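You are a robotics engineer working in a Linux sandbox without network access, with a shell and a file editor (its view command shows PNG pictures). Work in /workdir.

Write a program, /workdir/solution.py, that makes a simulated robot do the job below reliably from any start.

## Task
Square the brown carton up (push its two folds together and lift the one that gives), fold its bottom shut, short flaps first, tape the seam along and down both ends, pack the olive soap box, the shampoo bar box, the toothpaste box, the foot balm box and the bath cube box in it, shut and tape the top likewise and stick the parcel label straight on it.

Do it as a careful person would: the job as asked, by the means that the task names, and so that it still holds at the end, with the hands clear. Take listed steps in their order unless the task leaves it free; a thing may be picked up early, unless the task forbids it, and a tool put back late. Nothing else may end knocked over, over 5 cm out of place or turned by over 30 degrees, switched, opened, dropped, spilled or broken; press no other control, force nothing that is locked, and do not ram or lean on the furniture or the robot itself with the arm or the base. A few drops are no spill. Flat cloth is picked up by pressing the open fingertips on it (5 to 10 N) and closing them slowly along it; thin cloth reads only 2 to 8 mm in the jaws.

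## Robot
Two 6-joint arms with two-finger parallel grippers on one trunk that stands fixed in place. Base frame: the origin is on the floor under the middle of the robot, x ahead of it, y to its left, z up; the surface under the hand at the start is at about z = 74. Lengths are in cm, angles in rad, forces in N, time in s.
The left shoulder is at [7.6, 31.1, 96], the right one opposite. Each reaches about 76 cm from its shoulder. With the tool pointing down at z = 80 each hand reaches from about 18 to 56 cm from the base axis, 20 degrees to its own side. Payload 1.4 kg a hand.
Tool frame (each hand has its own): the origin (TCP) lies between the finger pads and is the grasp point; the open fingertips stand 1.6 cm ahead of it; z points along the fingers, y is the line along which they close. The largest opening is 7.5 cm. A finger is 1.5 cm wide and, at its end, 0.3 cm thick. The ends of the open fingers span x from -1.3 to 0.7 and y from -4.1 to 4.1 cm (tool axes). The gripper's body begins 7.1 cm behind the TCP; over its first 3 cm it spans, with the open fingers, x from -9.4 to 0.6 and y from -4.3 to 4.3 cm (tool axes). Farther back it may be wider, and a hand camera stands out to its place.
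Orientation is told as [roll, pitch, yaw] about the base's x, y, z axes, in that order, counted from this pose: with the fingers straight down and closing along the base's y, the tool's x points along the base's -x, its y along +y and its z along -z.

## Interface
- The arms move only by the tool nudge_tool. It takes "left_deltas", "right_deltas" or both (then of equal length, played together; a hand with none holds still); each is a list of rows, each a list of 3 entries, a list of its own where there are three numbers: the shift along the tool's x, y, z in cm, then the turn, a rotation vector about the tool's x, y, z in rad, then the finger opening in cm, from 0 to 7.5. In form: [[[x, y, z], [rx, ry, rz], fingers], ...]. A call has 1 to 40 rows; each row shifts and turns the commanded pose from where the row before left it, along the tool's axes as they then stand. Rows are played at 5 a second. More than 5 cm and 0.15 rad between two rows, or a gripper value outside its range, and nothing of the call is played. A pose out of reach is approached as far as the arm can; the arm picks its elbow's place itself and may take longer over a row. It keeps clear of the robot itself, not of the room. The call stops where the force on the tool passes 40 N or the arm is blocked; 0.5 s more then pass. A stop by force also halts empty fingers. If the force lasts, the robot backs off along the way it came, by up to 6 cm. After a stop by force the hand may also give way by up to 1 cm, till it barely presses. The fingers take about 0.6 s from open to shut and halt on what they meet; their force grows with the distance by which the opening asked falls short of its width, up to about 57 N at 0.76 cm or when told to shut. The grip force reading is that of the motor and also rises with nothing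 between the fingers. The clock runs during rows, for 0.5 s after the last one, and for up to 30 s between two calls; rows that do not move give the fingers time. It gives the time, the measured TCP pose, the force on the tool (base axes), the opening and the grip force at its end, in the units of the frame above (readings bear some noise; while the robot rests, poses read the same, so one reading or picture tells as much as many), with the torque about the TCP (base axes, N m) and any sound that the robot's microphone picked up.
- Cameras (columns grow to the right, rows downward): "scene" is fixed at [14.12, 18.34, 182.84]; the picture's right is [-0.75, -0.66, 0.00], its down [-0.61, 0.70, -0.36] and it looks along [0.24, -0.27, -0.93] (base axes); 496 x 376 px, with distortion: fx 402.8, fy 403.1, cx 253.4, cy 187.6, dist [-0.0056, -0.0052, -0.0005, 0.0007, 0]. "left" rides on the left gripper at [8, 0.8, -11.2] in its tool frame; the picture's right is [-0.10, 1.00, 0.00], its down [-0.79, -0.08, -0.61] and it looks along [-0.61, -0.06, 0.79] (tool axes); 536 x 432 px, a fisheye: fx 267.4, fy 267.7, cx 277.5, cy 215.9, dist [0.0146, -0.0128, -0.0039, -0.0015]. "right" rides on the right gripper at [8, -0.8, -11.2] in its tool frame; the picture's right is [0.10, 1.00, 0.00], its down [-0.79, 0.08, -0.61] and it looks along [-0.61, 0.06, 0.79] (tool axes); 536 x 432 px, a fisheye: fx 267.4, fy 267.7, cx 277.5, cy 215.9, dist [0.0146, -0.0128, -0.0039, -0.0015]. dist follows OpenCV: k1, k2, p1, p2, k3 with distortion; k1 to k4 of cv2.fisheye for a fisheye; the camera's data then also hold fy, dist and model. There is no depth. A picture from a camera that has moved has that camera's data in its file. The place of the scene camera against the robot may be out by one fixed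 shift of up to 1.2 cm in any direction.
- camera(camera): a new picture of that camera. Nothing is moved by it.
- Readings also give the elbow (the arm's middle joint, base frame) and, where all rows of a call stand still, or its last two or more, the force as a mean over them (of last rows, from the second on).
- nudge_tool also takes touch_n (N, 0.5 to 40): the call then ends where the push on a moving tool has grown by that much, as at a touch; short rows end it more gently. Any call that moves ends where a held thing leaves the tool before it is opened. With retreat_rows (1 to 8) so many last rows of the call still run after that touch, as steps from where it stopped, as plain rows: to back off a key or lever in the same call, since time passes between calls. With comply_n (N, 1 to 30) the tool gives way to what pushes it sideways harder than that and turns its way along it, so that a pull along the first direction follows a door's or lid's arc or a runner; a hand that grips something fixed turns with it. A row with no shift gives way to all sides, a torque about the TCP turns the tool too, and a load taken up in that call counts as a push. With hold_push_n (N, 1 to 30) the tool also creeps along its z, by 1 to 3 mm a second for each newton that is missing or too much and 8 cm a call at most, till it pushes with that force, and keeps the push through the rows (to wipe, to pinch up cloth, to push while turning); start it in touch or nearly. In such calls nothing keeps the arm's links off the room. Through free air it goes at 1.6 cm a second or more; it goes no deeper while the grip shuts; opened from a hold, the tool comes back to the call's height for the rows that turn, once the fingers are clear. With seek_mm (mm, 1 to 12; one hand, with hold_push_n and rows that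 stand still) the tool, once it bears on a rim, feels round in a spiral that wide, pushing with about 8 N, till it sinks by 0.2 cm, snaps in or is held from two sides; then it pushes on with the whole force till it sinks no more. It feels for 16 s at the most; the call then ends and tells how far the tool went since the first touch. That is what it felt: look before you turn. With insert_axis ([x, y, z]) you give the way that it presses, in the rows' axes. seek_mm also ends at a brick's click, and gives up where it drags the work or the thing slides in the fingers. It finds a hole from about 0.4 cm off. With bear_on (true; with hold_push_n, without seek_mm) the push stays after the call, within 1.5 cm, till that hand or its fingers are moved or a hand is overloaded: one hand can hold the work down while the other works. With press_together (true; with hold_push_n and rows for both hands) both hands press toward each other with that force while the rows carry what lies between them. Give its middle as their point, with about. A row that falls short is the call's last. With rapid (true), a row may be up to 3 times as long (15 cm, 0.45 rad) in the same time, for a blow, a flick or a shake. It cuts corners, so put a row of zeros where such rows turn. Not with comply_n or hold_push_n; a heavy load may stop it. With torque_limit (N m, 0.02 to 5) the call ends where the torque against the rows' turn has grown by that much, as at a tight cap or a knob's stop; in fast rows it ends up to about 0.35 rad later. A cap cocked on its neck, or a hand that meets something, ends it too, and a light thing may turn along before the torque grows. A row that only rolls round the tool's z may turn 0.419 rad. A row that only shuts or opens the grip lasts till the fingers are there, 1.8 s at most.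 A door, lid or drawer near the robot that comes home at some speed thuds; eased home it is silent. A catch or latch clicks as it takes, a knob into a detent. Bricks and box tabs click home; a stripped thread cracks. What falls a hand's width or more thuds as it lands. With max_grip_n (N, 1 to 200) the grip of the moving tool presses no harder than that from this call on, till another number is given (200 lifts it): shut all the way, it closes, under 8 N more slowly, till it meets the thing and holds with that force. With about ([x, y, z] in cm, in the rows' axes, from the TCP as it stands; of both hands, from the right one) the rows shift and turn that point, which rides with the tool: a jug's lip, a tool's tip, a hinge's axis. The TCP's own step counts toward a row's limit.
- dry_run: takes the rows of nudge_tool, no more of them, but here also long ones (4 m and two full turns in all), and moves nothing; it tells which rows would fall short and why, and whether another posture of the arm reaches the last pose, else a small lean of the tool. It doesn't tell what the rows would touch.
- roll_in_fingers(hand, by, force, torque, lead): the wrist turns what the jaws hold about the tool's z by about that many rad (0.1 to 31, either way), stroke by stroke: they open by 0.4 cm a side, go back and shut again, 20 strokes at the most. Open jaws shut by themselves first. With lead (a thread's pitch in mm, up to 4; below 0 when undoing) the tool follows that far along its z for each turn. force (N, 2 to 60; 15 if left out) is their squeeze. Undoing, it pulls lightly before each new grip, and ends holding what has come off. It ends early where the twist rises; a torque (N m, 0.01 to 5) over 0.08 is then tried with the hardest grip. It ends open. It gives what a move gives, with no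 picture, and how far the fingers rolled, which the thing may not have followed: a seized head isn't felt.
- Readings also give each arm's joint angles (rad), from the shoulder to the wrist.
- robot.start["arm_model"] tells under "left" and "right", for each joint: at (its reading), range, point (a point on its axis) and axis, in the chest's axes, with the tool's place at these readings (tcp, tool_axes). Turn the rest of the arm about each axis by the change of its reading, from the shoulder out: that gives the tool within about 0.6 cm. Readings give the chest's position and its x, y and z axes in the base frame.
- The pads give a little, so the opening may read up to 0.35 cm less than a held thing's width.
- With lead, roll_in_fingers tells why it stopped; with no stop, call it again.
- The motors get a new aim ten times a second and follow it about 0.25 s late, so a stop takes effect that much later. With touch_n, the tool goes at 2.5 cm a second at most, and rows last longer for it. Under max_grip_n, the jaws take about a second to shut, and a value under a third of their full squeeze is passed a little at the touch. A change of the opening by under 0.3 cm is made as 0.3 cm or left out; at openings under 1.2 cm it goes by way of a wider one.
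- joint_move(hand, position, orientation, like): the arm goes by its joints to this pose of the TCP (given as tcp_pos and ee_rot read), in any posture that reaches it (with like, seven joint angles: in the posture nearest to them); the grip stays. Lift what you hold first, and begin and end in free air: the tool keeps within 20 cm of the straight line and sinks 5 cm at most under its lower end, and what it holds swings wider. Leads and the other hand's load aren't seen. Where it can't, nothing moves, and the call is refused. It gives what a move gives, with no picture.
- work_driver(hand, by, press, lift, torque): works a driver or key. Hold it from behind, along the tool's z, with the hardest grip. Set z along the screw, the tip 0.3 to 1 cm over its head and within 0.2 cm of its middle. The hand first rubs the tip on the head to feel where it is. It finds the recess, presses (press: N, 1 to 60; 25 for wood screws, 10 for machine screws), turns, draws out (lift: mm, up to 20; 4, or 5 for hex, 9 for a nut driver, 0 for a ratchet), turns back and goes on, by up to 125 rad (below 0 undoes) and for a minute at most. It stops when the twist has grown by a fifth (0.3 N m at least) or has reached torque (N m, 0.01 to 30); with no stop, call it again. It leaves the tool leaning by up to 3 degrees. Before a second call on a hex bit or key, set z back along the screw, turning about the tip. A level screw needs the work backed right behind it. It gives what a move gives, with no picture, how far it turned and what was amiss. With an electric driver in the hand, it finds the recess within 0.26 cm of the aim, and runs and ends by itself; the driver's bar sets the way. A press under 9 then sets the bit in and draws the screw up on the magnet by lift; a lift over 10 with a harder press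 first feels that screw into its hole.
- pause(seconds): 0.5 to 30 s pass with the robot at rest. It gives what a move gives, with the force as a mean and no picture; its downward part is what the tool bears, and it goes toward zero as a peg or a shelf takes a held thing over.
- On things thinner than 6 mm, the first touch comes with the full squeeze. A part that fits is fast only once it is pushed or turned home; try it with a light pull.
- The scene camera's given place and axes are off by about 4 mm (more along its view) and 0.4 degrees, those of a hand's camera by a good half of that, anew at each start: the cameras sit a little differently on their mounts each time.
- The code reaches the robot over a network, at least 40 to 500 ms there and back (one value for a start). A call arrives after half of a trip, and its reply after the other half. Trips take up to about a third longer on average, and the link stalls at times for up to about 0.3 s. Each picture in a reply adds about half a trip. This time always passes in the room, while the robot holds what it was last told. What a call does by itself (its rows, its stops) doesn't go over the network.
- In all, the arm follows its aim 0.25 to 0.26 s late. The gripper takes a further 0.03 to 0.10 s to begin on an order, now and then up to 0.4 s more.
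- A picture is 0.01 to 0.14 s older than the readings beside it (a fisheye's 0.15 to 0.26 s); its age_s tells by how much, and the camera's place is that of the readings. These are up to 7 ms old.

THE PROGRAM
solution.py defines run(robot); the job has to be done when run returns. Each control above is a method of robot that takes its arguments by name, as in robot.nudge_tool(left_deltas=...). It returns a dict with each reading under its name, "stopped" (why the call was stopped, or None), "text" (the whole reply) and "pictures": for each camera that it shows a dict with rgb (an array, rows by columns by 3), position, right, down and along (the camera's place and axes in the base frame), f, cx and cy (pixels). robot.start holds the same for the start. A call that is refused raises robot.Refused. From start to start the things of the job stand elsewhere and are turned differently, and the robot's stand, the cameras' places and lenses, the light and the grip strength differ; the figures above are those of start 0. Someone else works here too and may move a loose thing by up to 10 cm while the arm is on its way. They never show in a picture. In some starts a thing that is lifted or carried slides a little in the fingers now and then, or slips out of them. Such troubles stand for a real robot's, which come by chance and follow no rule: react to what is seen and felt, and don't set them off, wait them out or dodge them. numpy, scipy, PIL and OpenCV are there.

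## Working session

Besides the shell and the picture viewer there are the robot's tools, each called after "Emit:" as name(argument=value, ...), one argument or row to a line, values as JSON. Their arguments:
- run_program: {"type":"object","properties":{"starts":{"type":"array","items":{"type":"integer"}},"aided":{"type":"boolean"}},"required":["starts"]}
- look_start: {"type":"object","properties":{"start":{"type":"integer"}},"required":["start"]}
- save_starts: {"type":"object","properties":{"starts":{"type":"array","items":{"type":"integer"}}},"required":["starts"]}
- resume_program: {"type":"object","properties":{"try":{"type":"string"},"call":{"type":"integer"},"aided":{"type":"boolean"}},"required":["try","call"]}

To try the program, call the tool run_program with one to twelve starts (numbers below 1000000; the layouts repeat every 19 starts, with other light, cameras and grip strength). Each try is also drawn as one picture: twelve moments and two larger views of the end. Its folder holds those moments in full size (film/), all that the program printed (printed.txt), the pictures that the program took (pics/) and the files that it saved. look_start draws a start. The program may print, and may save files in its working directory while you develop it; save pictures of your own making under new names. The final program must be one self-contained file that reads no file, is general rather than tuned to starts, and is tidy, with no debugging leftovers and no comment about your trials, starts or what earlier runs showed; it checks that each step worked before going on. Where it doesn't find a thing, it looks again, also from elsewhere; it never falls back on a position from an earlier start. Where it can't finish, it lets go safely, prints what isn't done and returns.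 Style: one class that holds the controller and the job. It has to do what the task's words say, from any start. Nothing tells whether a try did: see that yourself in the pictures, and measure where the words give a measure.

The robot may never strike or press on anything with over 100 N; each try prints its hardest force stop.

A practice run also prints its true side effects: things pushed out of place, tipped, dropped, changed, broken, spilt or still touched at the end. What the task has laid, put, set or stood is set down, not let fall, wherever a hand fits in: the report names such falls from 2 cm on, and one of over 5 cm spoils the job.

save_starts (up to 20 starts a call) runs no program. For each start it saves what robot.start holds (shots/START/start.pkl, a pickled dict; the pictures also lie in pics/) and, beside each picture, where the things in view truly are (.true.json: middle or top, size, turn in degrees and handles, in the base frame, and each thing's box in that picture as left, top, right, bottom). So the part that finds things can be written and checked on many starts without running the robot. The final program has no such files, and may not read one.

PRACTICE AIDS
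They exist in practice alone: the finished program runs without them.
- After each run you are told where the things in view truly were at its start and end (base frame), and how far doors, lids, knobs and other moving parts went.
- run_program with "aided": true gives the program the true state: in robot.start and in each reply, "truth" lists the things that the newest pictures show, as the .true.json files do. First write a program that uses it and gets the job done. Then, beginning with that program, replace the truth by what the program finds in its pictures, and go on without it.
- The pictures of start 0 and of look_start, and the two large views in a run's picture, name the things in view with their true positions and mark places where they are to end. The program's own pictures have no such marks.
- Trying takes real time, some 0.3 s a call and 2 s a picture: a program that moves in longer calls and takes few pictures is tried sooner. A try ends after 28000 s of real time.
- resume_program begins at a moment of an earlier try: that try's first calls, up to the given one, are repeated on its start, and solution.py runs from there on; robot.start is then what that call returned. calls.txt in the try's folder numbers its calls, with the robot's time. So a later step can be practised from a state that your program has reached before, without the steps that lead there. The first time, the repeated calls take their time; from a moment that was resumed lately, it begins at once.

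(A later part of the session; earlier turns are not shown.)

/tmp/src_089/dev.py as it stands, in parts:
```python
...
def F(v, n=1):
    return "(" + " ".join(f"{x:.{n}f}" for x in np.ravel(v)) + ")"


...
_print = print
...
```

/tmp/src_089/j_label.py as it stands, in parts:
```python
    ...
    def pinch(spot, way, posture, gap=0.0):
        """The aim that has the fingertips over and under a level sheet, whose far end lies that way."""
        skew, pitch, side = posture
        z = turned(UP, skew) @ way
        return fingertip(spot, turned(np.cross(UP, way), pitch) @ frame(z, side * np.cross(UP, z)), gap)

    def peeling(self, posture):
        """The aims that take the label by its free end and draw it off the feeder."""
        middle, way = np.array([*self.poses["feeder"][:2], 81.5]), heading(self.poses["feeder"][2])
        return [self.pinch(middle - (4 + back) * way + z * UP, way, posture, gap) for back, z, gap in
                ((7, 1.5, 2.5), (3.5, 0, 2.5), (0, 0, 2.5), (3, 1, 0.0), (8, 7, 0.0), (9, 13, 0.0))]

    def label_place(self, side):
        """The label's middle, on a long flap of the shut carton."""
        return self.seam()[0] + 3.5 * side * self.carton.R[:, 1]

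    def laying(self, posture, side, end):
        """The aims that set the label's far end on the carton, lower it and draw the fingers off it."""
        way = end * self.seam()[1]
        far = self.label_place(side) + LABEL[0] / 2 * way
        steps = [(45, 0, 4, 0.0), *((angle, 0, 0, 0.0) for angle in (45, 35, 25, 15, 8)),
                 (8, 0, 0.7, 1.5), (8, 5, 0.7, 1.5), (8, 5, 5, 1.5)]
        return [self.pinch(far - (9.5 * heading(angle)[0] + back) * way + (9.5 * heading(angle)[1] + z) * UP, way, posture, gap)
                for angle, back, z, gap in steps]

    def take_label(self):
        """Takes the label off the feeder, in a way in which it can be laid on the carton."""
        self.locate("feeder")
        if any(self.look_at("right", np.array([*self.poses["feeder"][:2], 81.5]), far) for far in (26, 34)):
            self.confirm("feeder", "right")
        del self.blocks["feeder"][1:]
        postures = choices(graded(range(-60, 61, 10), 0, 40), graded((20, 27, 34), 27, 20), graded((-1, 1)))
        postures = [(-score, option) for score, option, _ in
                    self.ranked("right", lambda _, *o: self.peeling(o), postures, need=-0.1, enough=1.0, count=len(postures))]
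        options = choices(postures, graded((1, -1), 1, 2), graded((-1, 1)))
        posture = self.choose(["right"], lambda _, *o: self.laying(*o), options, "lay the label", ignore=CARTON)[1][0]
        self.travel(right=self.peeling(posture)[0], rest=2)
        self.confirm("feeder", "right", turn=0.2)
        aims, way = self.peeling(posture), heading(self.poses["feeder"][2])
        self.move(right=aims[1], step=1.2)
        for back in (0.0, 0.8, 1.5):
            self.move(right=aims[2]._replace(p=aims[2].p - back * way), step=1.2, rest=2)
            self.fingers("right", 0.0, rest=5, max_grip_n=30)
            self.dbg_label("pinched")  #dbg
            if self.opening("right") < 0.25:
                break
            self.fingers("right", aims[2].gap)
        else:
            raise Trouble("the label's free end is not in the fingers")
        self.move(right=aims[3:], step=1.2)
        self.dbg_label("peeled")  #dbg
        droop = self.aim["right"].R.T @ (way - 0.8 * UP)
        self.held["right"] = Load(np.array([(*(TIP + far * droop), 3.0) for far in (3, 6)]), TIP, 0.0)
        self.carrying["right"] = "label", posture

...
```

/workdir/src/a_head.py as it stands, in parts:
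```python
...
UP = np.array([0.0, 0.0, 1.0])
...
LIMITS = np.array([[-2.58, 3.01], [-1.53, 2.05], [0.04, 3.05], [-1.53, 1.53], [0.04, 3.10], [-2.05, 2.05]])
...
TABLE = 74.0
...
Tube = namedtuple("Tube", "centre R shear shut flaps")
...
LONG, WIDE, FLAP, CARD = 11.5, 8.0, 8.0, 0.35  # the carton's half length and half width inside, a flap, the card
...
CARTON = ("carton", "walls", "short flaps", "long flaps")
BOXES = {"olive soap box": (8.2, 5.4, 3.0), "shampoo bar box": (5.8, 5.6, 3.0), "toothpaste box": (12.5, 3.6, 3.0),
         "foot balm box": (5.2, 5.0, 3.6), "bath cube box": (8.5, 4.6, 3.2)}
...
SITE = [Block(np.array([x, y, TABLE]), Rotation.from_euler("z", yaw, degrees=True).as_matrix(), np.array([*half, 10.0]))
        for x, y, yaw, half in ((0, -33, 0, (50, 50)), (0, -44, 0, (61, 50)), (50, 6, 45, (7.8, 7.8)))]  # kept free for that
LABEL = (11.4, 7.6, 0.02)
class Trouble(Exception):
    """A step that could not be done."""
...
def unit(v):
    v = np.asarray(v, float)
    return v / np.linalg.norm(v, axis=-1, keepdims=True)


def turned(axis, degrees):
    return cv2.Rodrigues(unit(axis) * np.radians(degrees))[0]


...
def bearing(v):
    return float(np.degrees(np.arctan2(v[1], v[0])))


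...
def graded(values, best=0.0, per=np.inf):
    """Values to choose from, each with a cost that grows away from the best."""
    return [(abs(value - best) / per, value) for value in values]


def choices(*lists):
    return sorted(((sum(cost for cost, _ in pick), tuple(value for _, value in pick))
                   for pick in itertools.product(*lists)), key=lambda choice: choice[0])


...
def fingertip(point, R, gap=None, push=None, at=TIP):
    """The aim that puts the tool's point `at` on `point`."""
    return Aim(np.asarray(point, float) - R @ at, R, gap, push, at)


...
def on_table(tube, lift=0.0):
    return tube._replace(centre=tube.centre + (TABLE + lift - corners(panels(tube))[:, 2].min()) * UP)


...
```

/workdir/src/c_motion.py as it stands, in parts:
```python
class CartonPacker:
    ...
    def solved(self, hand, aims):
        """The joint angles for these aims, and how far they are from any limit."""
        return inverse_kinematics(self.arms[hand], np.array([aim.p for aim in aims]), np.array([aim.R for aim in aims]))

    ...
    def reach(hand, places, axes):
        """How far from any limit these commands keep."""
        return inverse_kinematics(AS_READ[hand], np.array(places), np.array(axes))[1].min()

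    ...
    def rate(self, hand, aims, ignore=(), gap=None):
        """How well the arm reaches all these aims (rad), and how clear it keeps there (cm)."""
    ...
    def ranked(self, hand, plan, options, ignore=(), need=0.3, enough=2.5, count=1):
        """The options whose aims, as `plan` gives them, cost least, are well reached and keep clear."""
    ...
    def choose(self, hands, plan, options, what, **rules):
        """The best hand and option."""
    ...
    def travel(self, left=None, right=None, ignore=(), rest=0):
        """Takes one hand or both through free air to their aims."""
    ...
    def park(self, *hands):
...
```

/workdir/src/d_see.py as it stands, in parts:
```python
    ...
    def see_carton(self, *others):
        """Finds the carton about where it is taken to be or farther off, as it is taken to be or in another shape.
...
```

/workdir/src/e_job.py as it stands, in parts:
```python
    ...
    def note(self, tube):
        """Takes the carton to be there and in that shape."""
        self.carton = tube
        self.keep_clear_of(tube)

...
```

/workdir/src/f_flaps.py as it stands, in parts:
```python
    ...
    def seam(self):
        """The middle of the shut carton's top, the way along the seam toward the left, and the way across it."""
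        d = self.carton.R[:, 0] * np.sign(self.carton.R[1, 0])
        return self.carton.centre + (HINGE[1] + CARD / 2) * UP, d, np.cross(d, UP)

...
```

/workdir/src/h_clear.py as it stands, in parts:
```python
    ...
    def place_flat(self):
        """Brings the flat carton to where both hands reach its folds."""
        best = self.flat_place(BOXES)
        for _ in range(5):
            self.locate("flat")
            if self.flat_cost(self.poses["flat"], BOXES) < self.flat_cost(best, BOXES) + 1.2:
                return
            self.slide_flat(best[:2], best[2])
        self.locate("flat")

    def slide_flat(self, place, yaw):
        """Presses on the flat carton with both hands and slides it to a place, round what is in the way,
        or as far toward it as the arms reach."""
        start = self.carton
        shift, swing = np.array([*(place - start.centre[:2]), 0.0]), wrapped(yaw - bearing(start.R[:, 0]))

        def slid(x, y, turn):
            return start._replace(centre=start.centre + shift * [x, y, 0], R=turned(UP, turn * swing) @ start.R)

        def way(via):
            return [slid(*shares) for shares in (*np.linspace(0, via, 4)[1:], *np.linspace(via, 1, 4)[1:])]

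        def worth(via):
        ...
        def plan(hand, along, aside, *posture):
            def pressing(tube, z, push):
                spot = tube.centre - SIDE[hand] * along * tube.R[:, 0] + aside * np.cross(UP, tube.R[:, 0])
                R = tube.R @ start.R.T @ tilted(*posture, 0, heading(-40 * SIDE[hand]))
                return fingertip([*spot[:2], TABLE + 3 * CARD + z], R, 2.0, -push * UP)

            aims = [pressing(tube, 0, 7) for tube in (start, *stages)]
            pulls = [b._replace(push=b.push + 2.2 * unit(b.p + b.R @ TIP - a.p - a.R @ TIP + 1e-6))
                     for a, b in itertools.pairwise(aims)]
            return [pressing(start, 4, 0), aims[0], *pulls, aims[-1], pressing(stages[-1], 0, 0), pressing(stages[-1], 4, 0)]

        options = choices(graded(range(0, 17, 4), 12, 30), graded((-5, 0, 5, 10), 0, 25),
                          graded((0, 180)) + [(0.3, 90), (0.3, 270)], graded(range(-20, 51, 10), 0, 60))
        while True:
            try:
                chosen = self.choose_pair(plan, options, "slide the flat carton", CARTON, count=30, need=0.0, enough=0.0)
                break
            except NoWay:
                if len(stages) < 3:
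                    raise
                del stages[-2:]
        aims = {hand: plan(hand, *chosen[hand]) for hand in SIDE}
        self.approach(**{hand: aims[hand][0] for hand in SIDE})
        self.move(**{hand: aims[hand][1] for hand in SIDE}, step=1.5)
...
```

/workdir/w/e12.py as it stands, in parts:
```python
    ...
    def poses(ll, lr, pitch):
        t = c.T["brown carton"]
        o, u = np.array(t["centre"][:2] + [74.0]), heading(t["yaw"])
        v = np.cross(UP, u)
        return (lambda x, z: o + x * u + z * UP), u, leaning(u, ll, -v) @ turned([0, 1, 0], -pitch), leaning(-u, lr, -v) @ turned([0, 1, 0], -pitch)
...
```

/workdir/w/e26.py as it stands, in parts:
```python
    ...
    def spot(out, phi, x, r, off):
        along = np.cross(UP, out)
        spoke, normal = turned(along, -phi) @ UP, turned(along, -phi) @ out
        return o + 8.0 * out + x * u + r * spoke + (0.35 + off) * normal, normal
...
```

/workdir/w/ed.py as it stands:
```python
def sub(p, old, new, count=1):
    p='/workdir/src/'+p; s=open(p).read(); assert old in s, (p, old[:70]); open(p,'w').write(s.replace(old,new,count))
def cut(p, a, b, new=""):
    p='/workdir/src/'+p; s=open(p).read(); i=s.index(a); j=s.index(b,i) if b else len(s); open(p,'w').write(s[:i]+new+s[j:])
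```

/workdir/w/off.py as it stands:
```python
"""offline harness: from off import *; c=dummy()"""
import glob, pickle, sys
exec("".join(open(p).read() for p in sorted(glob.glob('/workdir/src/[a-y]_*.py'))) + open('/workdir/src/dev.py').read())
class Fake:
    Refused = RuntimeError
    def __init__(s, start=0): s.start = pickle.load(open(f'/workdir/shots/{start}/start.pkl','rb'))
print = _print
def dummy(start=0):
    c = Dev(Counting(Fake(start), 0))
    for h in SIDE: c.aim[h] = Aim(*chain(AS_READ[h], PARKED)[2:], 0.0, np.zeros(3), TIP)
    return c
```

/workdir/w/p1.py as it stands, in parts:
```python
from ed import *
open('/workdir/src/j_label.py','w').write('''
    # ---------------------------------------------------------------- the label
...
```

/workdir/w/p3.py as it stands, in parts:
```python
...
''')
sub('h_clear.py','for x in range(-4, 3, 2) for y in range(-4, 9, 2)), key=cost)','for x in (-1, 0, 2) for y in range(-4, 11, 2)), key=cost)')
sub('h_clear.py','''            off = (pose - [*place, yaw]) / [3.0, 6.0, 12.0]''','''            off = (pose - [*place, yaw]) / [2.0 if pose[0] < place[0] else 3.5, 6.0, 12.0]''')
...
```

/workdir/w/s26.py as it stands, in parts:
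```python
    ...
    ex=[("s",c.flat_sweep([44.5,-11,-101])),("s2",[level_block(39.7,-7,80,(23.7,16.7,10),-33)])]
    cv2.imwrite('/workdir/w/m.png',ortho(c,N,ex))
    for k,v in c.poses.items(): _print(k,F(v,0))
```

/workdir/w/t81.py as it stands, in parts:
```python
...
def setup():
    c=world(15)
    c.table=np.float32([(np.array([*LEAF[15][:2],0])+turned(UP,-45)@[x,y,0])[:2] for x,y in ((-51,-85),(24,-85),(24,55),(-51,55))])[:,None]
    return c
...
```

```bash
cd /workdir
cat w/t81.py w/t82.py
```

```text
from dry2 import *
from off import _print
def setup():
    c=world(15)
    c.table=np.float32([(np.array([*LEAF[15][:2],0])+turned(UP,-45)@[x,y,0])[:2] for x,y in ((-51,-85),(24,-85),(24,55),(-51,55))])[:,None]
    return c
if __name__=="__main__":
    c=setup()
    for n,p in zip(PLACES,((50,22,0),(58,30,0),(65,13,-15),(65,5,-22),(62,22,-5))): c.set_pose(n,p)
    c.set_pose("flat",[41,-7,-108]); c.clear_site=lambda **k: None
    for st in ALL.split(";"):
        try: eval("c."+st); _print(st,"ok",*c.acts); c.acts=[]
        except Trouble as e: _print("TROUBLE",st,e," < ".join(f.name for f in traceback.extract_tb(e.__traceback__)[::-1][:4]),*c.acts); c.acts=[]; c.park()
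from t81 import *
from off import _print
c=setup()
for n in BOXES: del c.blocks[n]
c.note(on_table(Tube(np.array([39.7,-7,0]),turned(UP,-33),90.,True,(90,90,90,90))))
del c.blocks["feeder"][1:]
f=lambda r,cl:"    .     " if r<0.02 else f"{r:4.2f}/{cl:4.1f} "
for skew in (-55,-50,-45,-40,-35):
    for pitch in (27,34):
        P=(skew,pitch,-1)
        _print(P,"".join(f(*c.rate("right",[a])) for a in c.peeling(P)),"|","".join(f(*c.rate("right",c.laying(P,s,e),CARTON)) for s in (1,-1) for e in (1,-1)))
```

```bash
cd /workdir && cat > w/t84.py <<'EOF'
from t81 import *
from off import _print
c=setup()
for n in BOXES: del c.blocks[n]
c.note(on_table(Tube(np.array([39.7,-7,0]),turned(UP,-33),90.,True,(90,90,90,90))))
del c.blocks["feeder"][1:]
_print(c.poses["feeder"])
f=lambda r,cl:"    .     " if r<0.02 else f"{r:4.2f}/{cl:4.1f} "
for skew in (-55,-50,-45,-40,-35):
    for pitch in (27,34):
        P=(skew,pitch,-1)
        _print(P,"".join(f(*c.rate("right",[a])) for a in c.peeling(P)))
    for pitch in (27,35,45,55,65):
        P=(skew,pitch,-1)
        _print("      lay",pitch,"".join(f(*c.rate("right",c.laying(P,s,e),CARTON)) for s in (1,-1) for e in (1,-1)))
EOF
w/py w/t84.py
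```

```text
python3.13: can't open file '/workdir/w/w/t84.py': [Errno 2] No such file or directory
```

```bash
cd /workdir && w/py t84.py
```

```text
[ 28.3 -47.1 -59. ]
(-55, 27, -1) 0.09/ 1.7 0.13/ 0.5 0.15/ 0.5 0.11/ 1.5     .         .     
(-55, 34, -1) 0.14/ 2.4 0.19/ 1.5 0.21/ 0.7 0.17/ 2.3     .         .     
      lay 27     .         .         .         .     
      lay 35     .         .         .         .     
      lay 45     .         .         .         .     
      lay 55     .         .         .         .     
      lay 65     .         .         .         .     
(-50, 27, -1) 0.17/ 1.3 0.24/ 1.5 0.28/ 0.9 0.22/ 2.5     .         .     
(-50, 34, -1) 0.23/ 2.0 0.30/ 2.7 0.35/ 0.9 0.28/ 2.9 0.06/ 2.2     .     
      lay 27     .         .         .         .     
      lay 35     .         .         .         .     
      lay 45     .         .         .         .     
      lay 55     .         .         .         .     
      lay 65     .         .         .         .     
(-45, 27, -1) 0.26/-0.0 0.35/ 1.8 0.35/ 0.9 0.34/ 2.0 0.08/ 2.0     .     
(-45, 34, -1) 0.32/ 1.2 0.42/ 2.3 0.41/ 1.0 0.40/ 2.8 0.13/ 2.6     .     
      lay 27     .         .         .         .     
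      lay 35     .         .         .         .     
      lay 45     .         .         .         .     
      lay 55     .         .         .         .     
      lay 65     .         .         .         .     
(-40, 27, -1) 0.35/-1.2 0.40/ 0.5 0.33/ 1.0 0.39/ 0.7 0.15/ 2.3     .     
(-40, 34, -1) 0.41/ 0.5 0.46/ 1.1 0.40/ 1.0 0.45/ 1.6 0.20/ 3.1     .     
      lay 27     .         .         .         .     
      lay 35     .         .         .         .     
      lay 45     .         .         .         .     
      lay 55     .         .         .         .     
      lay 65     .         .         .         .     
(-35, 27, -1) 0.44/-1.4 0.38/-0.8 0.31/ 1.0 0.37/-0.5 0.22/ 1.6     .     
(-35, 34, -1) 0.51/ 0.3 0.44/-0.1 0.39/ 1.0 0.43/ 0.6 0.27/ 1.7     .     
      lay 27     .         .         .         .     
      lay 35     .         .         .         .     
      lay 45     .         .         .         .     
      lay 55     .         .         .         .     
      lay 65     .         .         .         .     
```

```bash
cd /workdir && cat > w/t85.py <<'EOF'
from t81 import *
from off import _print
c=setup()
for n in BOXES: del c.blocks[n]
c.note(on_table(Tube(np.array([39.7,-7,0]),turned(UP,-33),90.,True,(90,90,90,90))))
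del c.blocks["feeder"][1:]
_print(F(LIMITS.T.ravel(),2))
for pitch in (27,45,65):
  for s in (1,-1):
    for e in (1,-1):
        A=c.laying((-42,pitch,-1),s,e); q,m=c.solved("right",A)
        _print(pitch,s,e,F(q[0],2),F(q[5],2),F(q[8],2),F(m,2))
EOF
w/py t85.py
```

```text
(-2.58 -1.53 0.04 -1.53 0.04 -2.05 3.01 2.05 3.05 1.53 3.10 2.05)
27 1 1 (0.20 0.50 1.79 0.86 0.34 2.80) (0.15 0.79 1.73 0.77 0.35 2.66) (0.07 0.87 1.36 1.26 0.37 2.44) (-0.75 -0.75 -0.69 -0.65 -0.62 -0.61 -0.61 -0.39 -0.39)
27 1 -1 (0.90 1.44 0.24 2.52 2.37 0.86) (0.95 1.60 0.24 2.39 2.33 0.89) (1.04 1.52 0.24 2.50 2.25 0.95) (-1.00 -0.96 -0.95 -0.94 -0.94 -0.94 -0.94 -0.95 -0.97)
27 -1 1 (0.05 0.46 1.89 1.21 0.38 2.37) (0.00 0.77 1.82 1.06 0.40 2.26) (-0.07 0.82 1.50 1.47 0.44 2.12) (-0.32 -0.32 -0.27 -0.24 -0.22 -0.21 -0.21 -0.07 -0.07)
27 -1 -1 (0.89 1.43 0.24 2.53 2.39 0.85) (0.95 1.60 0.24 2.38 2.34 0.89) (1.05 1.52 0.24 2.51 2.25 0.95) (-1.00 -0.93 -0.91 -0.89 -0.87 -0.85 -0.86 -0.90 -0.98)
45 1 1 (0.24 0.35 1.90 0.65 0.57 2.83) (0.19 0.62 1.91 0.45 0.56 2.74) (0.10 0.66 1.59 0.86 0.55 2.58) (-0.78 -0.78 -0.74 -0.71 -0.69 -0.69 -0.69 -0.53 -0.53)
45 1 -1 (0.87 1.38 0.24 2.37 2.22 0.49) (0.92 1.53 0.24 2.24 2.18 0.53) (1.01 1.45 0.24 2.36 2.12 0.60) (-0.99 -0.93 -0.91 -0.89 -0.87 -0.87 -0.87 -0.87 -0.90)
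45 -1 1 (0.08 0.24 2.03 0.88 0.55 2.54) (0.03 0.55 2.04 0.64 0.56 2.44) (-0.04 0.59 1.73 1.04 0.57 2.30) (-0.49 -0.49 -0.45 -0.42 -0.40 -0.39 -0.39 -0.25 -0.25)
45 -1 -1 (0.85 1.35 0.24 2.39 2.23 0.48) (0.91 1.53 0.24 2.24 2.19 0.52) (1.01 1.44 0.24 2.37 2.11 0.60) (-0.86 -0.79 -0.77 -0.75 -0.73 -0.71 -0.72 -0.76 -0.84)
65 1 1 (0.31 0.20 2.02 0.48 0.84 2.79) (0.25 0.47 2.09 0.20 0.82 2.72) (0.15 0.48 1.81 0.55 0.78 2.60) (-0.74 -0.74 -0.71 -0.69 -0.68 -0.67 -0.67 -0.55 -0.55)
65 1 -1 (0.82 1.33 0.24 2.30 2.01 0.16) (0.86 1.49 0.24 2.16 1.98 0.20) (0.95 1.41 0.24 2.27 1.92 0.27) (-1.04 -0.96 -0.92 -0.89 -0.87 -0.85 -0.86 -0.83 -0.88)
65 -1 1 (0.15 0.05 2.18 0.61 0.78 2.59) (0.09 0.35 2.25 0.29 0.77 2.51) (0.00 0.37 1.96 0.66 0.75 2.38) (-0.54 -0.54 -0.51 -0.48 -0.47 -0.46 -0.46 -0.33 -0.33)
65 -1 -1 (0.79 1.30 0.24 2.32 2.03 0.14) (0.84 1.47 0.24 2.17 1.99 0.19) (0.94 1.38 0.24 2.29 1.93 0.26) (-0.79 -0.72 -0.70 -0.68 -0.66 -0.64 -0.65 -0.68 -0.76)
```

```bash
cd /workdir && grep -l "has been moved" runs/*/log.txt runs/*/printed.txt 2>/dev/null | head -20; echo; ls runs | wc -l; grep -h "TROUBLE\|Trouble" runs/08[3-9]_*/log.txt | sed 's/[-0-9.]\+/N/g' | cut -c1-110 | sort | uniq -c | sort -rn | head -40; cat src/f_flaps.py | sed -n 1,175p
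```

```text
runs/080_start232/log.txt
runs/086_start318/log.txt
runs/089_start302/log.txt
runs/080_start232/printed.txt
runs/086_start318/printed.txt
runs/089_start302/printed.txt

170
      8 Trouble: the tape does not lie along the seam and down both endsN
      8 Trouble: the carton's flap is not in the fingersN
      8 !! TROUBLE turn N the carton's flap is not in the fingers | None | stand_up < turn_over < attempt
      8 !! TROUBLE tapeN N the tape does not lie along the seam and down both ends | None | tape_shut < attempt
      5 Trouble: there is no way to take the carton by its flapsN
      5 Trouble: there is no way to slide the flat cartonN
      5 Trouble: the carton's flaps are not in the fingersN
      5 Trouble: the carton is not in a shape that can be made outN
      5 !! TROUBLE room N there is no way to slide the flat carton | None | choose_pair < slide_flat < place_flat < ma
      5 !! TROUBLE pN N the carton's flaps are not in the fingers | None | lead_by_flaps < swing_round < bring_to < pa
      5 !! TROUBLE foldN N there is no way to take the carton by its flaps | None | choose_pair < lead_by_flaps < swin
      4 Trouble: there is no way to reach the toothpaste boxN
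      4 Trouble: there is no way to reach the bath cube boxN
      4 Trouble: there is no room for the tape gunN
      4 Trouble: the shampoo bar box is not in the fingersN
      4 Trouble: the olive soap box is not in the fingersN
      4 Trouble: the gun is not to be seenN
      4 Trouble: the gun has slipped out of the fingersN
      4 Trouble: the feeder is not where it wasN
      4 Trouble: a move fell short: right hand out of reach, approached as far as the arm can: row N (row N: the arm w
      4 !! TROUBLE tapeN N there is no room for the tape gun | None | ready_gun < tape_shut < attempt
      4 !! TROUBLE room N there is no way to reach the bath cube box | None | push_round < fetch < clear_site < make_r
      4 !! TROUBLE room N the gun is not to be seen | None | locate < look_over < attempt
      4 !! TROUBLE pN N there is no way to reach the toothpaste box | None | push_round < fetch < clear_site < pack_bo
      4 !! TROUBLE pN N the olive soap box is not in the fingers | None | pick < put_aside < fetch < pack_box
      4 !! TROUBLE label N the feeder is not where it was | None | confirm < take_label < stick_label < attempt
      4 !! TROUBLE foldN N the carton is not in a shape that can be made out | None | see_carton < look_over < attempt
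      3 Trouble: the toothpaste box is not where it wasN
      3 !! TROUBLE tapeN N the gun has slipped out of the fingers | stopped in row N (right hand): the held thing left
      3 !! TROUBLE pN N the toothpaste box is not where it was | None | confirm < pick < pack < pack_box
      3 !! TROUBLE pN N the shampoo bar box is not in the fingers | None | pick < pack < pack_box < pack_box
      2 Trouble: the toothpaste box is not in the cartonN
      2 Trouble: the shampoo bar box has slipped out of the fingersN
      2 Trouble: the foot balm box has been movedN
      2 Trouble: the bath cube box is not in the fingersN
      2 Trouble: the bath cube box has slipped out of the fingersN
      2 Trouble: an arm met something on its wayN
      2 !! TROUBLE turn N a move fell short: right hand out of reach, approached as far as the arm can: row N (row N: 
      2 !! TROUBLE tapeN N a move fell short: right hand out of reach, approached as far as the arm can: row N (row N:
      2 !! TROUBLE room N the bath cube box is not in the fingers | None | pick < put_aside < fetch < clear_site

    # ---------------------------------------------------------------- shutting and taping

    def at_flap(self, k, posture, bent, push=0.0, off=0.0, along=0.0, outward=0.0):
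        """The aim that has the shut fingertips on the outside of a flap that is bent in so far."""
        spin, lean, sweep = posture
        crease, out = side_of(self.carton, k)
        flap = flap_of(self.carton, k, bent).R
        lean = min(lean, np.interp(bent, [10, 90], [80, 25]) if k % 2 else 171 - bent)
        R = tilted(spin, lean, sweep * np.interp(bent, [60, 130], [1, 0.3]), -out)
        radius = np.interp(bent, [30, 90], [6.7, 5.7]) if k % 2 else 6.3
        edge = TIP + np.array([0.75, 0.3, 0.0]) * np.clip(-5 * flap[:, 0] @ R, -1, 1)
        spot = crease + radius * flap[:, 2] + (0.2 + off) * flap[:, 0] + along * self.seam()[1]
        return fingertip(spot, R, 0.0, outward * flap[:, 2] - push * flap[:, 0], edge)

    def on_flap(self, hand, k):
        """Where the fingertips are about a flap's crease (angle, distance), and how they push across and along it."""
        crease, out = side_of(self.carton, k)
        off, force = self.point(hand, self.aim[hand].at) - crease, self.felt(hand, self.aim[hand].at)
        bent = np.degrees(np.arctan2(-off @ out, off[2]))
        flap = flap_of(self.carton, k, bent).R
        return bent, off @ flap[:, 2], -force @ flap[:, 0], force @ flap[:, 2]

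    def folding(self, angles):
        """Flaps that go through these angles, for each side its own, as obstacles that give way to the fingertips."""
        ways = [[flap_of(self.carton, k, bent) for bent in way] for k, way in angles.items()]
        return [Block(np.array([[flap.centre - 2.0 * flap.R[:, 0]] for flap in way]),
                      np.array([flap.R for flap in way]), way[0].half) for way in ways]

    def shut_short_flaps(self, **last):
        """Pushes the short flaps in and creases them, each hand to its last angle."""
        tube, sides = self.carton, self.ends(self.carton)

        def way(hand, count):
            return np.minimum(np.linspace(0, max(last.values()), count), last[hand])

        def plan(hand, *posture):
            return [self.at_flap(sides[hand], posture, 0, 0, 3.0),
                    *(self.at_flap(sides[hand], posture, bent, 4.5) for bent in way(hand, 6))]

        self.blocks["short flaps"] = self.folding({sides[hand]: [0, *way(hand, 6)] for hand in SIDE})
        try:
            chosen = self.choose_pair(plan, FLAP_POSTURES, "fold the short flaps", ("carton", "walls", *BOXES),
                                      need=1.0, enough=2.0, count=20)
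        finally:
            self.note(tube)

        def both(steps):
            return {hand: [self.at_flap(sides[hand], chosen[hand], *step) for step in steps(hand)] for hand in SIDE}

        self.approach(**both(lambda hand: [(0, 0, 3.0)]))
        self.move(**both(lambda hand: [(bent, min(4.5, bent / 5)) for bent in way(hand, 12)]), step=1.3)
        self.dbg("pushed", *SIDE)  #dbg
        for hand in SIDE:
            bent, far = self.on_flap(hand, sides[hand])[:2]
            if bent < last[hand] - 25 or not 3.5 < far < 8.5:
                raise Trouble("a short flap does not go in")
        self.wait(10)
        self.move(**both(lambda hand: [(last[hand] - back, 0, off) for back, off in
                                       ((12, 0), (30, 0), (45, 0), (58, 0), (60, 2))]), step=2.0)
        flaps = {sides[hand]: 0.75 * (last[hand] - 25) for hand in SIDE}
        self.note(tube._replace(flaps=tuple(flaps.get(k, 0) for k in range(4))))

    def pin_short_flap(self):
        """Presses the right short flap onto the boxes, hard enough to hold the carton still. Gives the way back."""
        top, d, across = self.seam()

        def plan(_, *posture):
            return [fingertip(top + along * d - 2.3 * across + z * UP, tilted(*posture, d), 0.0, -push * UP)
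                    for along, z, push in ((-13, 6, 0), (-8.6, 4, 0), (-8.6, 0, 8), (-8.6, -1.2, 22))]

        self.blocks["long flaps"] += [flap_of(self.carton, self.ends(self.carton, 1)["left"], bent) for bent in (25, 50, 70, 90)]
        options = choices(graded(range(0, 360, 15)), graded(range(-20, 21, 10), 10, 100), graded(range(-20, 21, 10), 0, 50))
        aims = plan("right", *self.choose(["right"], plan, options, "hold the short flap down",
                                          ignore=("carton", "walls", "short flaps", *BOXES), enough=1.5)[1])
        self.approach(right=aims[0])
        self.move(right=aims[1:], step=1.5)
        self.dbg("pinned", "right")  #dbg
        if not -4.0 < self.point("right")[2] - top[2] < 0.2:
            raise Trouble("the short flap is not under the fingertips")
        return aims[1::-1]

    def slipperiness(self, hand, k, along, posture):
        """How readily the fingertips slide on a long flap that they push, for the way the arm gives."""
        aim, flap = self.at_flap(k, posture, 15, 0, 0, along), flap_of(self.carton, k, 15).R
        levers = joint_torques(self.arms[hand], self.solved(hand, [aim])[0][0], aim.p + aim.R @ aim.at, flap[:, [2, 0]])
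        give = levers.T @ (levers / STIFFNESS[:, None])
        steadiness = np.linalg.eigvalsh(np.linalg.pinv(give) + 1.25 * np.array([[0, 1], [1, 0]]))[0]
        return max(1.8 - steadiness, 0) + 5 * abs(give[0, 1])

    def fold_down(self, hands, alongs):
        """Pushes these hands' long flaps down and holds them, in steps from wherever the fingertips have got to.
        Gives the hands' ways back."""
        sides = self.ends(self.carton, 1)
        steps = [(0, 0, 3.0), (0, 0, 0), *((bent, 8.5, 0) for bent in (18, 36, 54, 72)), (90, 16, 0)]

        def aims(hand, option, *part):
            return [self.at_flap(sides[hand], option[1], *step[:3], option[0], *step[3:]) for step in part]

        def plan(hand, *option):
            return aims(hand, option, *steps)

        self.blocks["long flaps"] = self.folding({sides[hand]: [step[0] for step in steps] for hand in hands})
        postures = choices(graded(range(0, 360, 20)), graded(range(40, 81, 10)), graded(range(-60, 61, 15), 0, 150))
        options = {hand: sorted((cost + self.slipperiness(hand, sides[hand], *option), option)
                                for cost, option in choices(alongs, postures)) for hand in hands}
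        rules = dict(ignore=("carton", "walls", "short flaps", *BOXES), enough=2.0)
        try:
            if len(hands) == 2:
                chosen = self.choose_pair(plan, options, "fold the long flaps", need=1.0, count=30, **rules)
            else:
                chosen = dict([self.choose(hands, plan, options[hands[0]], "fold a long flap", **rules)])
        finally:
            self.keep_clear_of(self.carton)
        print("      slip", [F(self.slipperiness(h, sides[h], *o), 2) for h, o in chosen.items()])  #dbg
        (self.approach if len(hands) == 2 else self.travel)(**{hand: plan(hand, *chosen[hand])[0] for hand in hands})
        self.move(**{hand: aims(hand, chosen[hand], steps[1]) for hand in hands}, step=1.5)
        for _ in range(16):
            state = {hand: self.on_flap(hand, sides[hand]) for hand in hands}
            print("      flap", self.robot.n, *[F(s) for s in state.values()], self.truth(quiet=True) and self.flap_angles())  #dbg
            least = min(bent for bent, *_ in state.values())
            if least > 74 or not all(3.0 < far < 8.8 for _, far, *_ in state.values()):
                break
            self.move(**{hand: aims(hand, chosen[hand], (least + 12, np.clip(push, 1, 11), 0, np.clip(outward, -2, 2)))
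                         for hand, (_, _, push, outward) in state.items()}, step=1.5)
        ways = {hand: aims(hand, chosen[hand], (max(least - 8, 0), 2, 0), (max(least - 30, 0), 0, 0), (max(least - 40, 0), 0, 2))
                for hand in hands}
        for push in (16, 8) if least > 74 else ():
            if self.move(**{hand: aims(hand, chosen[hand], (90, 0.6 * push, 0), (90, push, 0)) for hand in hands}, step=1.5):
                break
        self.dbg("pushed", *hands)  #dbg
        state = {sides[hand]: self.on_flap(hand, sides[hand]) for hand in hands}
        down = [k for k, (bent, far, *_) in state.items() if 76 < bent < 108 and 3.0 < far < 8.8]
        flaps = [90 if down and not k % 2 else bent for k, bent in enumerate(self.carton.flaps)]
        for k in state:
            flaps[k] = 90 if k in down else max(flaps[k], 0.75 * (least - 25))
        self.note(self.carton._replace(flaps=tuple(flaps)))
        if len(down) < len(hands):
            self.move(**ways, step=1.5)
            raise Trouble("a long flap does not go down")
        return ways

    def let_flaps_up(self):
        """Takes the long flaps that were held down to have sprung back."""
        self.note(self.carton._replace(flaps=tuple(min(bent, 50) if k % 2 else bent
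                                                   for k, bent in enumerate(self.carton.flaps))))

    def shut_long_flaps(self):
        """Pushes the long flaps in. One that is part way in goes first and holds the carton for the other; so does
        the far one where a short flap stands up and has to be held down for it."""
        tube, sides = self.carton, self.ends(self.carton, 1)
        first = max(SIDE, key=lambda hand: tube.flaps[sides[hand]])
        beside = graded((-5, -3.5, -2), -5, 5)
        if tube.flaps[sides[first]] > 30:
            ways = self.fold_down([first], beside)
            ways.update(self.fold_down([OTHER[first]], beside))
        elif tube.shut:
            away = self.pin_short_flap()
            ways = self.fold_down(["left"], beside[:2])
            self.move(right=away, step=2.5)
            ways.update(self.fold_down(["right"], beside))
        else:
            ways = self.fold_down(list(SIDE), graded((0,)))
        self.wait(2)
        self.move(**ways, step=2.0)
        self.let_flaps_up()

    def seam(self):
        """The middle of the shut carton's top, the way along the seam toward the left, and the way across it."""
        d = self.carton.R[:, 0] * np.sign(self.carton.R[1, 0])
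        return self.carton.centre + (HINGE[1] + CARD / 2) * UP, d, np.cross(d, UP)

    def hold_seam(self):
        """Presses both long flaps down with the left hand's two fingers."""
        top, d, _ = self.seam()
```

```bash
cd /workdir && for r in 080_start232 086_start318 089_start302; do echo "=== $r"; grep -B7 -A3 "TROUBLE.*has been moved" runs/$r/log.txt | cut -c1-220 | head -14; done; sed -n 175,341p src/f_flaps.py
```

```text
=== 080_start232
   choose pack the olive soap box [(-1.88, 'left', ((0, -15, -2.49, 0), 0, 0))]
      clear ['-0.2 s1 (9 0 -12)', '-0.2 s1 (9 0 -12)', '-0.2 s1 (9 0 -12)', '0.9 s1 (9 0 -12)', '2.1 l0 (-1 4 -4)', '5.0 l0 (0 3 1)'] tcp (-1.8 2.7 4.0)
   find[313h] olive s 0.00/0.52/(0.4) (54 35 -100) err (1.9 2.6 90.0)
   find[313h] olive s 0.61/0.82/(-3.2) (54 38 -100) err (2.2 6.1 89.5)
      top 1 (0.20 0.11)
   SEE[317] (39.4 0.4 79.3) yaw -41 sh 90 fl (-2 3 1 -1) agree 0.94 sup 0.71 (1.12) | err (0.2 -0.2) yaw 0.2 sh 0.1  [44.6, 6.8, 79.2] | exp (0.2 -0.1) -0 -0
   changed 0.0
!! TROUBLE p3 317 the olive soap box has been moved | None | confirm < pick < pack < pack_box
Trouble: the olive soap box has been moved.
      top 1 (0.25 0.14)
      top 1 (0.25 0.14)
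--
   choose pack the olive soap box [(-1.88, 'left', ((0, -15, -2.49, 0), 0, 0))]
      clear ['-0.2 s1 (9 0 -12)', '-0.2 s1 (9 0 -12)', '-0.2 s1 (9 0 -12)', '0.9 s1 (9 0 -12)', '2.1 l0 (-1 4 -4)', '5.0 l0 (0 3 1)'] tcp (-1.8 2.7 4.0)
=== 086_start318
  T84 picked olive soap box wall=2  ([28.6, -7.9, 74.2], -62.0, 0) 
       l: e=(0.1 0.1 0.1) f=(-0.0 -0.1 -0.3) g=5.4 
   laid[89] olive s (34 40 -160) err (-0.6 0.1 0.7)
   choose move the foot balm box [(-0.82, 'right', ((1, -30, 0, 0), ((25.0, 10.0, 75.5), 0), 0))]
   ** MOVED[91] foot balm box [55.9, -17.0, 75.8] 84.0 -> [54.2, -12.2, 75.8] 84.0 hand 9
   find[92h] foot ba 0.00/0.06/(0.0) (57 -17 82) err (2.6 -5.0 -1.9)
   find[92h] foot ba 0.74/0.89/(-0.3) (56 -12 85) err (1.5 0.2 0.6)
!! TROUBLE room 92 the foot balm box has been moved | None | confirm < pick < put_aside < fetch
Trouble: the foot balm box has been moved.
   find[96s] flat 0.79/0.97/(0.0) (33 -15 -62) err (0.5 -0.2 -0.4)
   find[97s] gun 0.00/1.00/(-0.0) (42 -51 23) err (0.6 -0.5 0.1)
=== 089_start302
      clear ['0.6 s0 (-7 5 -6)', '0.6 s0 (-7 5 -6)', '0.6 s0 (-7 5 -6)', '1.0 l1 (-1 -5 -6)', '1.9 l1 (-1 -4 -4)', '5.3 s0 (0 3 1)'] tcp (-7.4 -2.6 4.1)
   ** MOVED[329] foot balm box [35.1, 46.0, 75.8] -62.0 -> [37.3, 38.5, 75.8] -65.0 hand 11
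   find[330h] foot ba 0.00/0.02/(0.0) (34 46 -150) err (-3.3 7.5 4.8)
   find[330h] foot ba 0.75/0.99/(-0.4) (36 39 -152) err (-0.9 0.0 2.9)
      top 1 (0.27 0.00)
   SEE[334] (40.0 0.1 79.3) yaw -42 sh 90 fl (-0 4 2 -2) agree 0.94 sup 0.82 (1.15) | err (-0.5 -0.3) yaw 0.2 sh 0.1  [46.0, 6.5, 79.2] | exp (-0.0 0.0) -0 -0
   changed 0.0
!! TROUBLE p2 337 the foot balm box has been moved | None | confirm < pick < pack < pack_box
Trouble: the foot balm box has been moved.
      top 1 (0.27 0.00)
      top 1 (0.27 0.00)
        top, d, _ = self.seam()

        def plan(hand, slant):
            return [fingertip(top + 7.5 * d + z * UP, leaning(-d, slant, d), gap, -push * UP, np.array([0.4, 0.0, 1.6]))
                    for z, gap, push in ((9, 7.5, 0), (4.5, 7.5, 0), (2.8, 6.6, 8), (0.1, 5.6, 16))]

        option = self.choose(["left"], plan, choices(graded(range(0, 51, 10), 30, 40)), "hold the flaps down",
                             ignore=CARTON)[1]
        aims = plan("left", *option)
        self.approach(left=aims[0], ignore=("carton",))
        self.creased = False
        self.move(left=aims[1:], step=1.2, rest=2)
        if abs(self.point("left", aims[-1].at)[2] - top[2]) > 1.4:
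            raise Trouble("the long flaps are not flat under the fingers")
        self.note(self.carton._replace(flaps=(90, 90, 90, 90)))

    def roller(self, along, height, lean, forward=0.0, down=0.0, aside=0.0):
        """The aim that has the gun's roller there at the seam, its handle leaning forward, with that push."""
        top, d, across = self.seam()
        R = turned(d, 3.5) @ turned(across, -lean) @ np.column_stack([-UP, -d, -across])
        spot = top + along * d + height * UP + (aside + self.roller_offset + self.roller_trim) * across
        return self.gun_aim(spot - R @ GUN_ROLLER, R)._replace(push=forward * d - down * UP)

    def roll(self, *steps, step=1.5):
        """Takes the roller through these steps. Gives where it is then read: along the seam and over the top."""
        self.move(right=[self.roller(*s) for s in steps], step=step, turn=0.08)
        self.dbg_roller(steps[-1])  #dbg
        top, d, _ = self.seam()
        off = self.point("right", self.aim["right"].at) - top
        return off @ d, off[2]

    def steer(self):
        """Makes up for how far the roller has strayed from the seam."""
        top, _, across = self.seam()
        astray = (self.point("right", self.aim["right"].at) - top) @ across - self.roller_offset
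        self.roller_trim = np.clip(self.roller_trim - 0.6 * astray, -1.5, 1.5)

    def roll_along(self, steps):
        """Takes the roller along the top, step by step, and back a little where no tape is heard to come off.
        Gives its height at the end."""
        k, silent, spare = 0, 0, 2
        while k < len(steps):
            z = self.roll(steps[k])[1]
            if abs(z - steps[k][1]) > 1.5:
                raise Trouble("the roller does not stay on the carton's top")
            self.steer()
            k, silent = k + 1, 0 if "rip" in self.last["text"] else silent + 1
            if silent == 3 and spare:
                k, silent, spare = max(k - 4, 0), -2, spare - 1
        return z

    def aim_roller(self):
        """Looks along the held seam with the left hand's camera, and makes up for how far the roller hangs beside it."""
        top, d, across = self.seam()
        view, aside = self.look("left"), np.arange(-6, 6.01, 0.1)

        def rows(image, middles):
            return sampled(image, project(view, np.array(middles)[:, None] + aside[:, None] * across))

        tape = rows(view.tint @ unit(TINTS["tape"]), [top - 8 * d + z * UP for z in np.arange(2.0, 6.1, 0.25)]) > 0.62
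        middles = [aside[row].mean() for row in tape if 42 < row.sum() < 62]
        light = rows(view.light, [top + along * d for along in range(-6, 1)]).mean(0)
        seam = aside[np.argmin(light - ndimage.median_filter(light, 15) + 0.02 * aside ** 2)]
        read = (self.point("right", self.aim["right"].at) - top) @ across
        print("      roller", F(tape.sum(1), 0), F(middles), "seam", F([seam, read, (light - ndimage.median_filter(light, 15)).min()], 2))  #dbg
        if len(middles) > 1 and abs(offset := seam + read - np.median(middles)) < 2.2:
            self.roller_offset = offset
        elif self.tries < 3:
            raise Trouble("the tape gun has shifted in the fingers")

    def side_hold(self):
        """Aims for the left hand to press on the carton's top from the side, out of the gun's way."""
        top, d, across = self.seam()

        def plan(hand, along, spin, lean, sweep):
            R = tilted(spin, lean, sweep, -across)
            return [fingertip(top + along * d + 6.3 * across + z * UP, R, 0.0, -push * UP)
                    for z, push in ((3, 0), (0, 16))]

        later = self.solved("right", [self.roller(*s) for s in ((-2, 1.2, -5), (4, 1.2, 20), (10, 1.2, 42),
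                                                                (13, -6, 50), (19, -6, 35))])[0]
        options = choices(graded((-3, 0, 3), 0, 20), graded(range(0, 360, 45)), graded(range(0, 46, 15), 30, 100),
                          graded(range(-45, 46, 15), 0, 100))
        found = self.ranked("left", plan, options, (*CARTON, "arm"), count=60)
        if not found:
            raise Trouble("there is no way to hold the carton for the tape")
        return max(found, key=lambda f: f[0] + min(2.5, self.arms_apart(
            "right", later, self.solved("left", f[2])[0][1], None, 0.0).min()))[2]

    def tape(self):
        """Lays one strip up the right end, along the seam and down the left end, and pulls it off there."""
        d = self.seam()[1]
        end, leg = LONG + CARD + 1.2, 7.0
        self.roller_offset = self.roller_trim = 0.0
        steady = self.side_hold()
        self.travel(right=self.roller(-end - 3.5, 4, 8))
        self.hold_seam()
        self.dbg("hold", "left")  #dbg
        self.roll((-8, 4, -5), step=2.5)
        self.wait(0.5)
        self.aim_roller()
        _, level = self.roll((-8, 3.5, -5, 0, 0, -5.5), (-8, 1.2, -5, 0, 3, -5.5))
        if not -0.2 < level < 2.6:
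            raise Trouble("the roller does not find the carton's top")
        self.roll((-8, level + 2, -5, 0, 0, -5.5), (-end - 3.5, level + 2, 6), (-end - 3.5, level - leg, -5), step=2.0)
        wall, _ = self.roll((-end, level - leg, -5), (-end, level - leg, -5, 4.5))
        if abs(wall + end) > 2.5:
            raise Trouble("the roller does not find the carton's end")
        _, z = self.roll((wall, level - leg, -5, 7), (wall, level - 3.3, -5, 7, -1))
        self.roll((wall, 2 * level - 5.3 - z, -5, 6.5, -1))
        wall = max(wall, self.roll((wall, level - 2, -5, 0.8))[0] + 0.25)
        for over in (0.7, 1.4, 2.1):
            along, z = self.roll((wall, level + over, -5, 0.5, -0.5), (wall + 1.9 + over / 2, level + over, -5, 0, -0.5))
            if along > wall + 1.6 and self.roll((along, level, -5, 0.5, 2), (along, level, -5, 0.8, 9))[1] > level - 1.2:
                break
            self.roll((wall - 1, level - 2, -5))
        else:
            raise Trouble("the roller does not get onto the carton")
        self.roll_along([(along, level, -5, 1.2, 11) for along in wall + np.linspace(3.5, 9.5, 5)])
        self.move(left=self.shifted("left", 3 * UP + 1 * d))
        self.travel(left=steady[0]._replace(gap=0.0))
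        self.move(left=steady[1], step=1.2)
        self.dbg("steady", "left")  #dbg
        far = wall + 2 * end
        leans, presses = (-1, 4, 10, 17, 25, 33, 42, 50), (11, 11, 11, 10.5, 10, 9.5, 9, 7.5)
        level = self.roll_along([(along, level, lean, 1.2, press)
                                 for along, lean, press in zip(np.linspace(wall + 11, far - 4, 8), leans, presses)])
        for along in np.arange(far - 2.4, far + 3.5, 0.8):
            wall, z = self.roll((along, level, 50, 1, 7))
            if z < level - 1.2:
                break
        else:
            raise Trouble("the roller does not get off the carton")
        self.roller_trim = 0.0
        self.roll((wall, z, 50), (wall, level - 2.6, 50))
        wall, _ = self.roll((wall - 1.5, level - 2.6, 50, -3, 0.8))
        for down in (2.4, 4.5, leg + 0.6):
            self.steer()
            self.roll((wall, level - down, 50, -5, 0.9))
        self.roll((wall, level - leg, 50), (wall + 1.5, level - leg, 40))
        for out in (3, 5, 7, 9, 11):
            self.roll((wall + out, level - leg + 0.3 * out, 30))
            if "snap" in self.last["text"]:
                break
        self.move(left=steady[0])

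    def taped(self):
        """Whether tape shows along the whole seam and down both ends."""
        above = self.see_carton(*part_shut(self.carton))
        top, d, across = self.seam()

        def shows(view, stations):
            points = np.array(stations)[:, None] + np.linspace(-6.5, 6.5, 27)[:, None] * across
            tan = sampled(view.tint @ unit(TINTS["tape"]), project(view, points))
            strip, beside = np.sort(tan[:, 9:18])[:, -4], np.median(np.hstack([tan[:, :5], tan[:, -5:]]), axis=1)
            print("      tape", F(strip, 2), F(strip - beside, 2))  #dbg
            return bool(np.all(strip > beside + 0.08))

        if not shows(above, [top + along * d for along in range(-10, 11, 2)]):
            return False
        for hand, side in SIDE.items():
            edge = top + side * (LONG + CARD) * d
            if any(self.look_at(hand, edge - 4 * UP, far, face=side * d, slant=72.5) for far in (24, 20, 28)):
                if not shows(self.look(hand), [edge - down * UP for down in (1.5, 2.5, 3.5)]):
                    return False
            self.park(hand)
        return True
```

```bash
cd /workdir && cp -r src /tmp/src_094 && cat > w/ed90.py <<'EOF'
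import sys; sys.path.insert(0,'/workdir/w')
from ed import *
sub("j_label.py","        skew, pitch, side = posture\n","        skew, pitch, side, _ = posture\n")
sub("j_label.py","""        return [self.pinch(middle - (4 + back) * way + z * UP, way, posture, gap) for back, z, gap in
                ((7, 1.5, 2.5), (3.5, 0, 2.5), (0, 0, 2.5), (3, 1, 0.0), (8, 7, 0.0), (9, 13, 0.0))]
""","""        draw = posture[-1]
        return [self.pinch(middle - (4 + back) * way + z * UP, way, posture, gap) for back, z, gap in
                ((7, 1.5, 2.5), (3.5, 0, 2.5), (0, 0, 2.5), (draw / 3, 1, 0.0), (0.9 * draw, 7, 0.0), (draw, 13, 0.0))]
""")
cut("j_label.py","    def label_place(self, side):","        steps = [(45, 0, 4, 0.0)",'''    def laying(self, posture, side, end, turn=0):
        """The aims that set the label's far end on a long flap of the carton, if that were turned so far, lower the
        label and draw the fingers off it."""
        way, across = (turned(UP, turn) @ axis for axis in (end * self.seam()[1], side * self.carton.R[:, 1]))
        far = self.seam()[0] + 3.5 * across + LABEL[0] / 2 * way
''')
cut("j_label.py","        postures = choices(graded(range(-60, 61, 10), 0, 40)","        self.travel(right=self.peeling(posture)[0], rest=2)",'''        postures = choices(graded(range(-60, 61, 5), 0, 40), graded((20, 27, 34), 27, 20), graded((-1, 1)), graded((9, 3), 9, 5))
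        postures = [(-score, option) for score, option, _ in
                    self.ranked("right", lambda _, *o: self.peeling(o), postures, need=-0.1, enough=1.0, count=len(postures))]
        turns = [(0, 0), *((3 + abs(turn) / 50, turn) for turn in (-60, -45, -30, 30, 45, 60))]
        options = choices(postures, graded((1, -1), 1, 2), graded((-1, 1)), turns)
        for _ in range(4):
            posture, _, _, turn = self.choose(["right"], lambda _, *o: self.laying(*o), options, "lay the label", ignore=CARTON)[1]
            if not turn:
                break
            self.park()
            self.slide_carton(self.carton.centre[:2], bearing(self.carton.R[:, 0]) + turn)
            self.see_carton()
        else:
            raise Trouble("the carton does not turn to where the label can be laid on it")
''')
sub("h_clear.py","self.slide_flat(best[:2], best[2])","self.slide_carton(best[:2], best[2])")
sub("h_clear.py",'''    def slide_flat(self, place, yaw):
        """Presses on the flat carton with both hands and slides it to a place, round what is in the way,
        or as far toward it as the arms reach."""
        start = self.carton
''','''    def slide_carton(self, place, yaw):
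        """Presses on the flat or the shut carton with both hands and slides it to a place, round what is in the way,
        or as far toward it as the arms reach."""
        start, shut = self.carton, self.carton.shut
        top, drag = (self.seam()[0][2], 3.0) if shut else (TABLE + 3 * CARD, 2.2)
''')
sub("h_clear.py","return fingertip([*spot[:2], TABLE + 3 * CARD + z], R, 2.0, -push * UP)","return fingertip([*spot[:2], top + z], R, 2.0, -push * UP)")
sub("h_clear.py","b.push + 2.2 * unit(","b.push + drag * unit(")
sub("h_clear.py","""        options = choices(graded(range(0, 17, 4), 12, 30), graded((-5, 0, 5, 10), 0, 25),
                          graded((0, 180))""","""        alongs = -9 * np.sign(start.R[1, :1]) if shut else range(0, 17, 4)
        options = choices(graded(alongs, 12, 30), graded((-5, 0, 5, 10)[:4 - shut], 0, 25),
                          graded((0, 180))""")
sub("h_clear.py",'"slide the flat carton"','"slide the carton"')
EOF
python3 w/ed90.py; grep -n "def set_pose" -A22 src/d_see.py; grep -n "slide_flat\|label_place" src/*.py w/dry2.py w/dry3.py w/mc.py
```

```text
26:    def set_pose(self, name, pose):
27-        self.poses[name] = np.array(pose, float)
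28-        if name == "flat":
29-            u = heading(pose[2])
30-            self.note(on_table(Tube(np.array([*pose[:2], 0.0]), np.column_stack([u, UP, np.cross(u, UP)]), 2.0, False,
31-                                    (0, 0, 0, 0))))
32-        else:
33-            self.blocks[name] = moved(bulk_of(name, self.sizes.get(name)), *pose)
34-
35-    def refine(self, name, view, pose, wide=1.0, size=None, turn=5.0):
36-        """Fits a thing's edges to a picture, from this pose on. Tells whether they lie on edges there."""
37-        size = size or self.sizes.get(name)
38-        parts = [("white", [SHEET])] if name == "leaflet" else looks_of(name, size)
39-        colours, blocks = zip(*((colour, block) for colour, blocks in parts for block in blocks))
40-        screens = self.screens(name)
41-        values, rise = [*pose, 0.0], 0.6 if view.lens[3] else 0.01
42-        for spread in ((0.5 * wide, 0.5 * wide, turn, rise), (0.25 * wide, 0.25 * wide, 0.6 * turn, rise / 2)):
43-            fit = fit_edges(lambda v: (view, moved(blocks, *v)), colours, values, spread, screens, rounds=3)
44-            values, pose, support = fit.values, fit.values[:3], fit.support
45-        self.dbg_found(name, view, F(values[3]), support, pose)  #dbg
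46-        shown = min(in_sight(view, outline(moved(blocks, *pose)), [PLATE]).mean() for _, blocks in parts)
47-        on_robot = block_distance(self.blocks["robot"][0], np.array([*pose[:2], TABLE + 6])) < -3
48-        if support < {"leaflet": 0.4, "feeder": 0.5}.get(name, 0.65) or shown < 0.25 or on_robot:
w/dry2.py:48:    def slide_flat(s,place,yaw): s.acts.append("flat"+F(place,0)); super().slide_flat(place,yaw)
```

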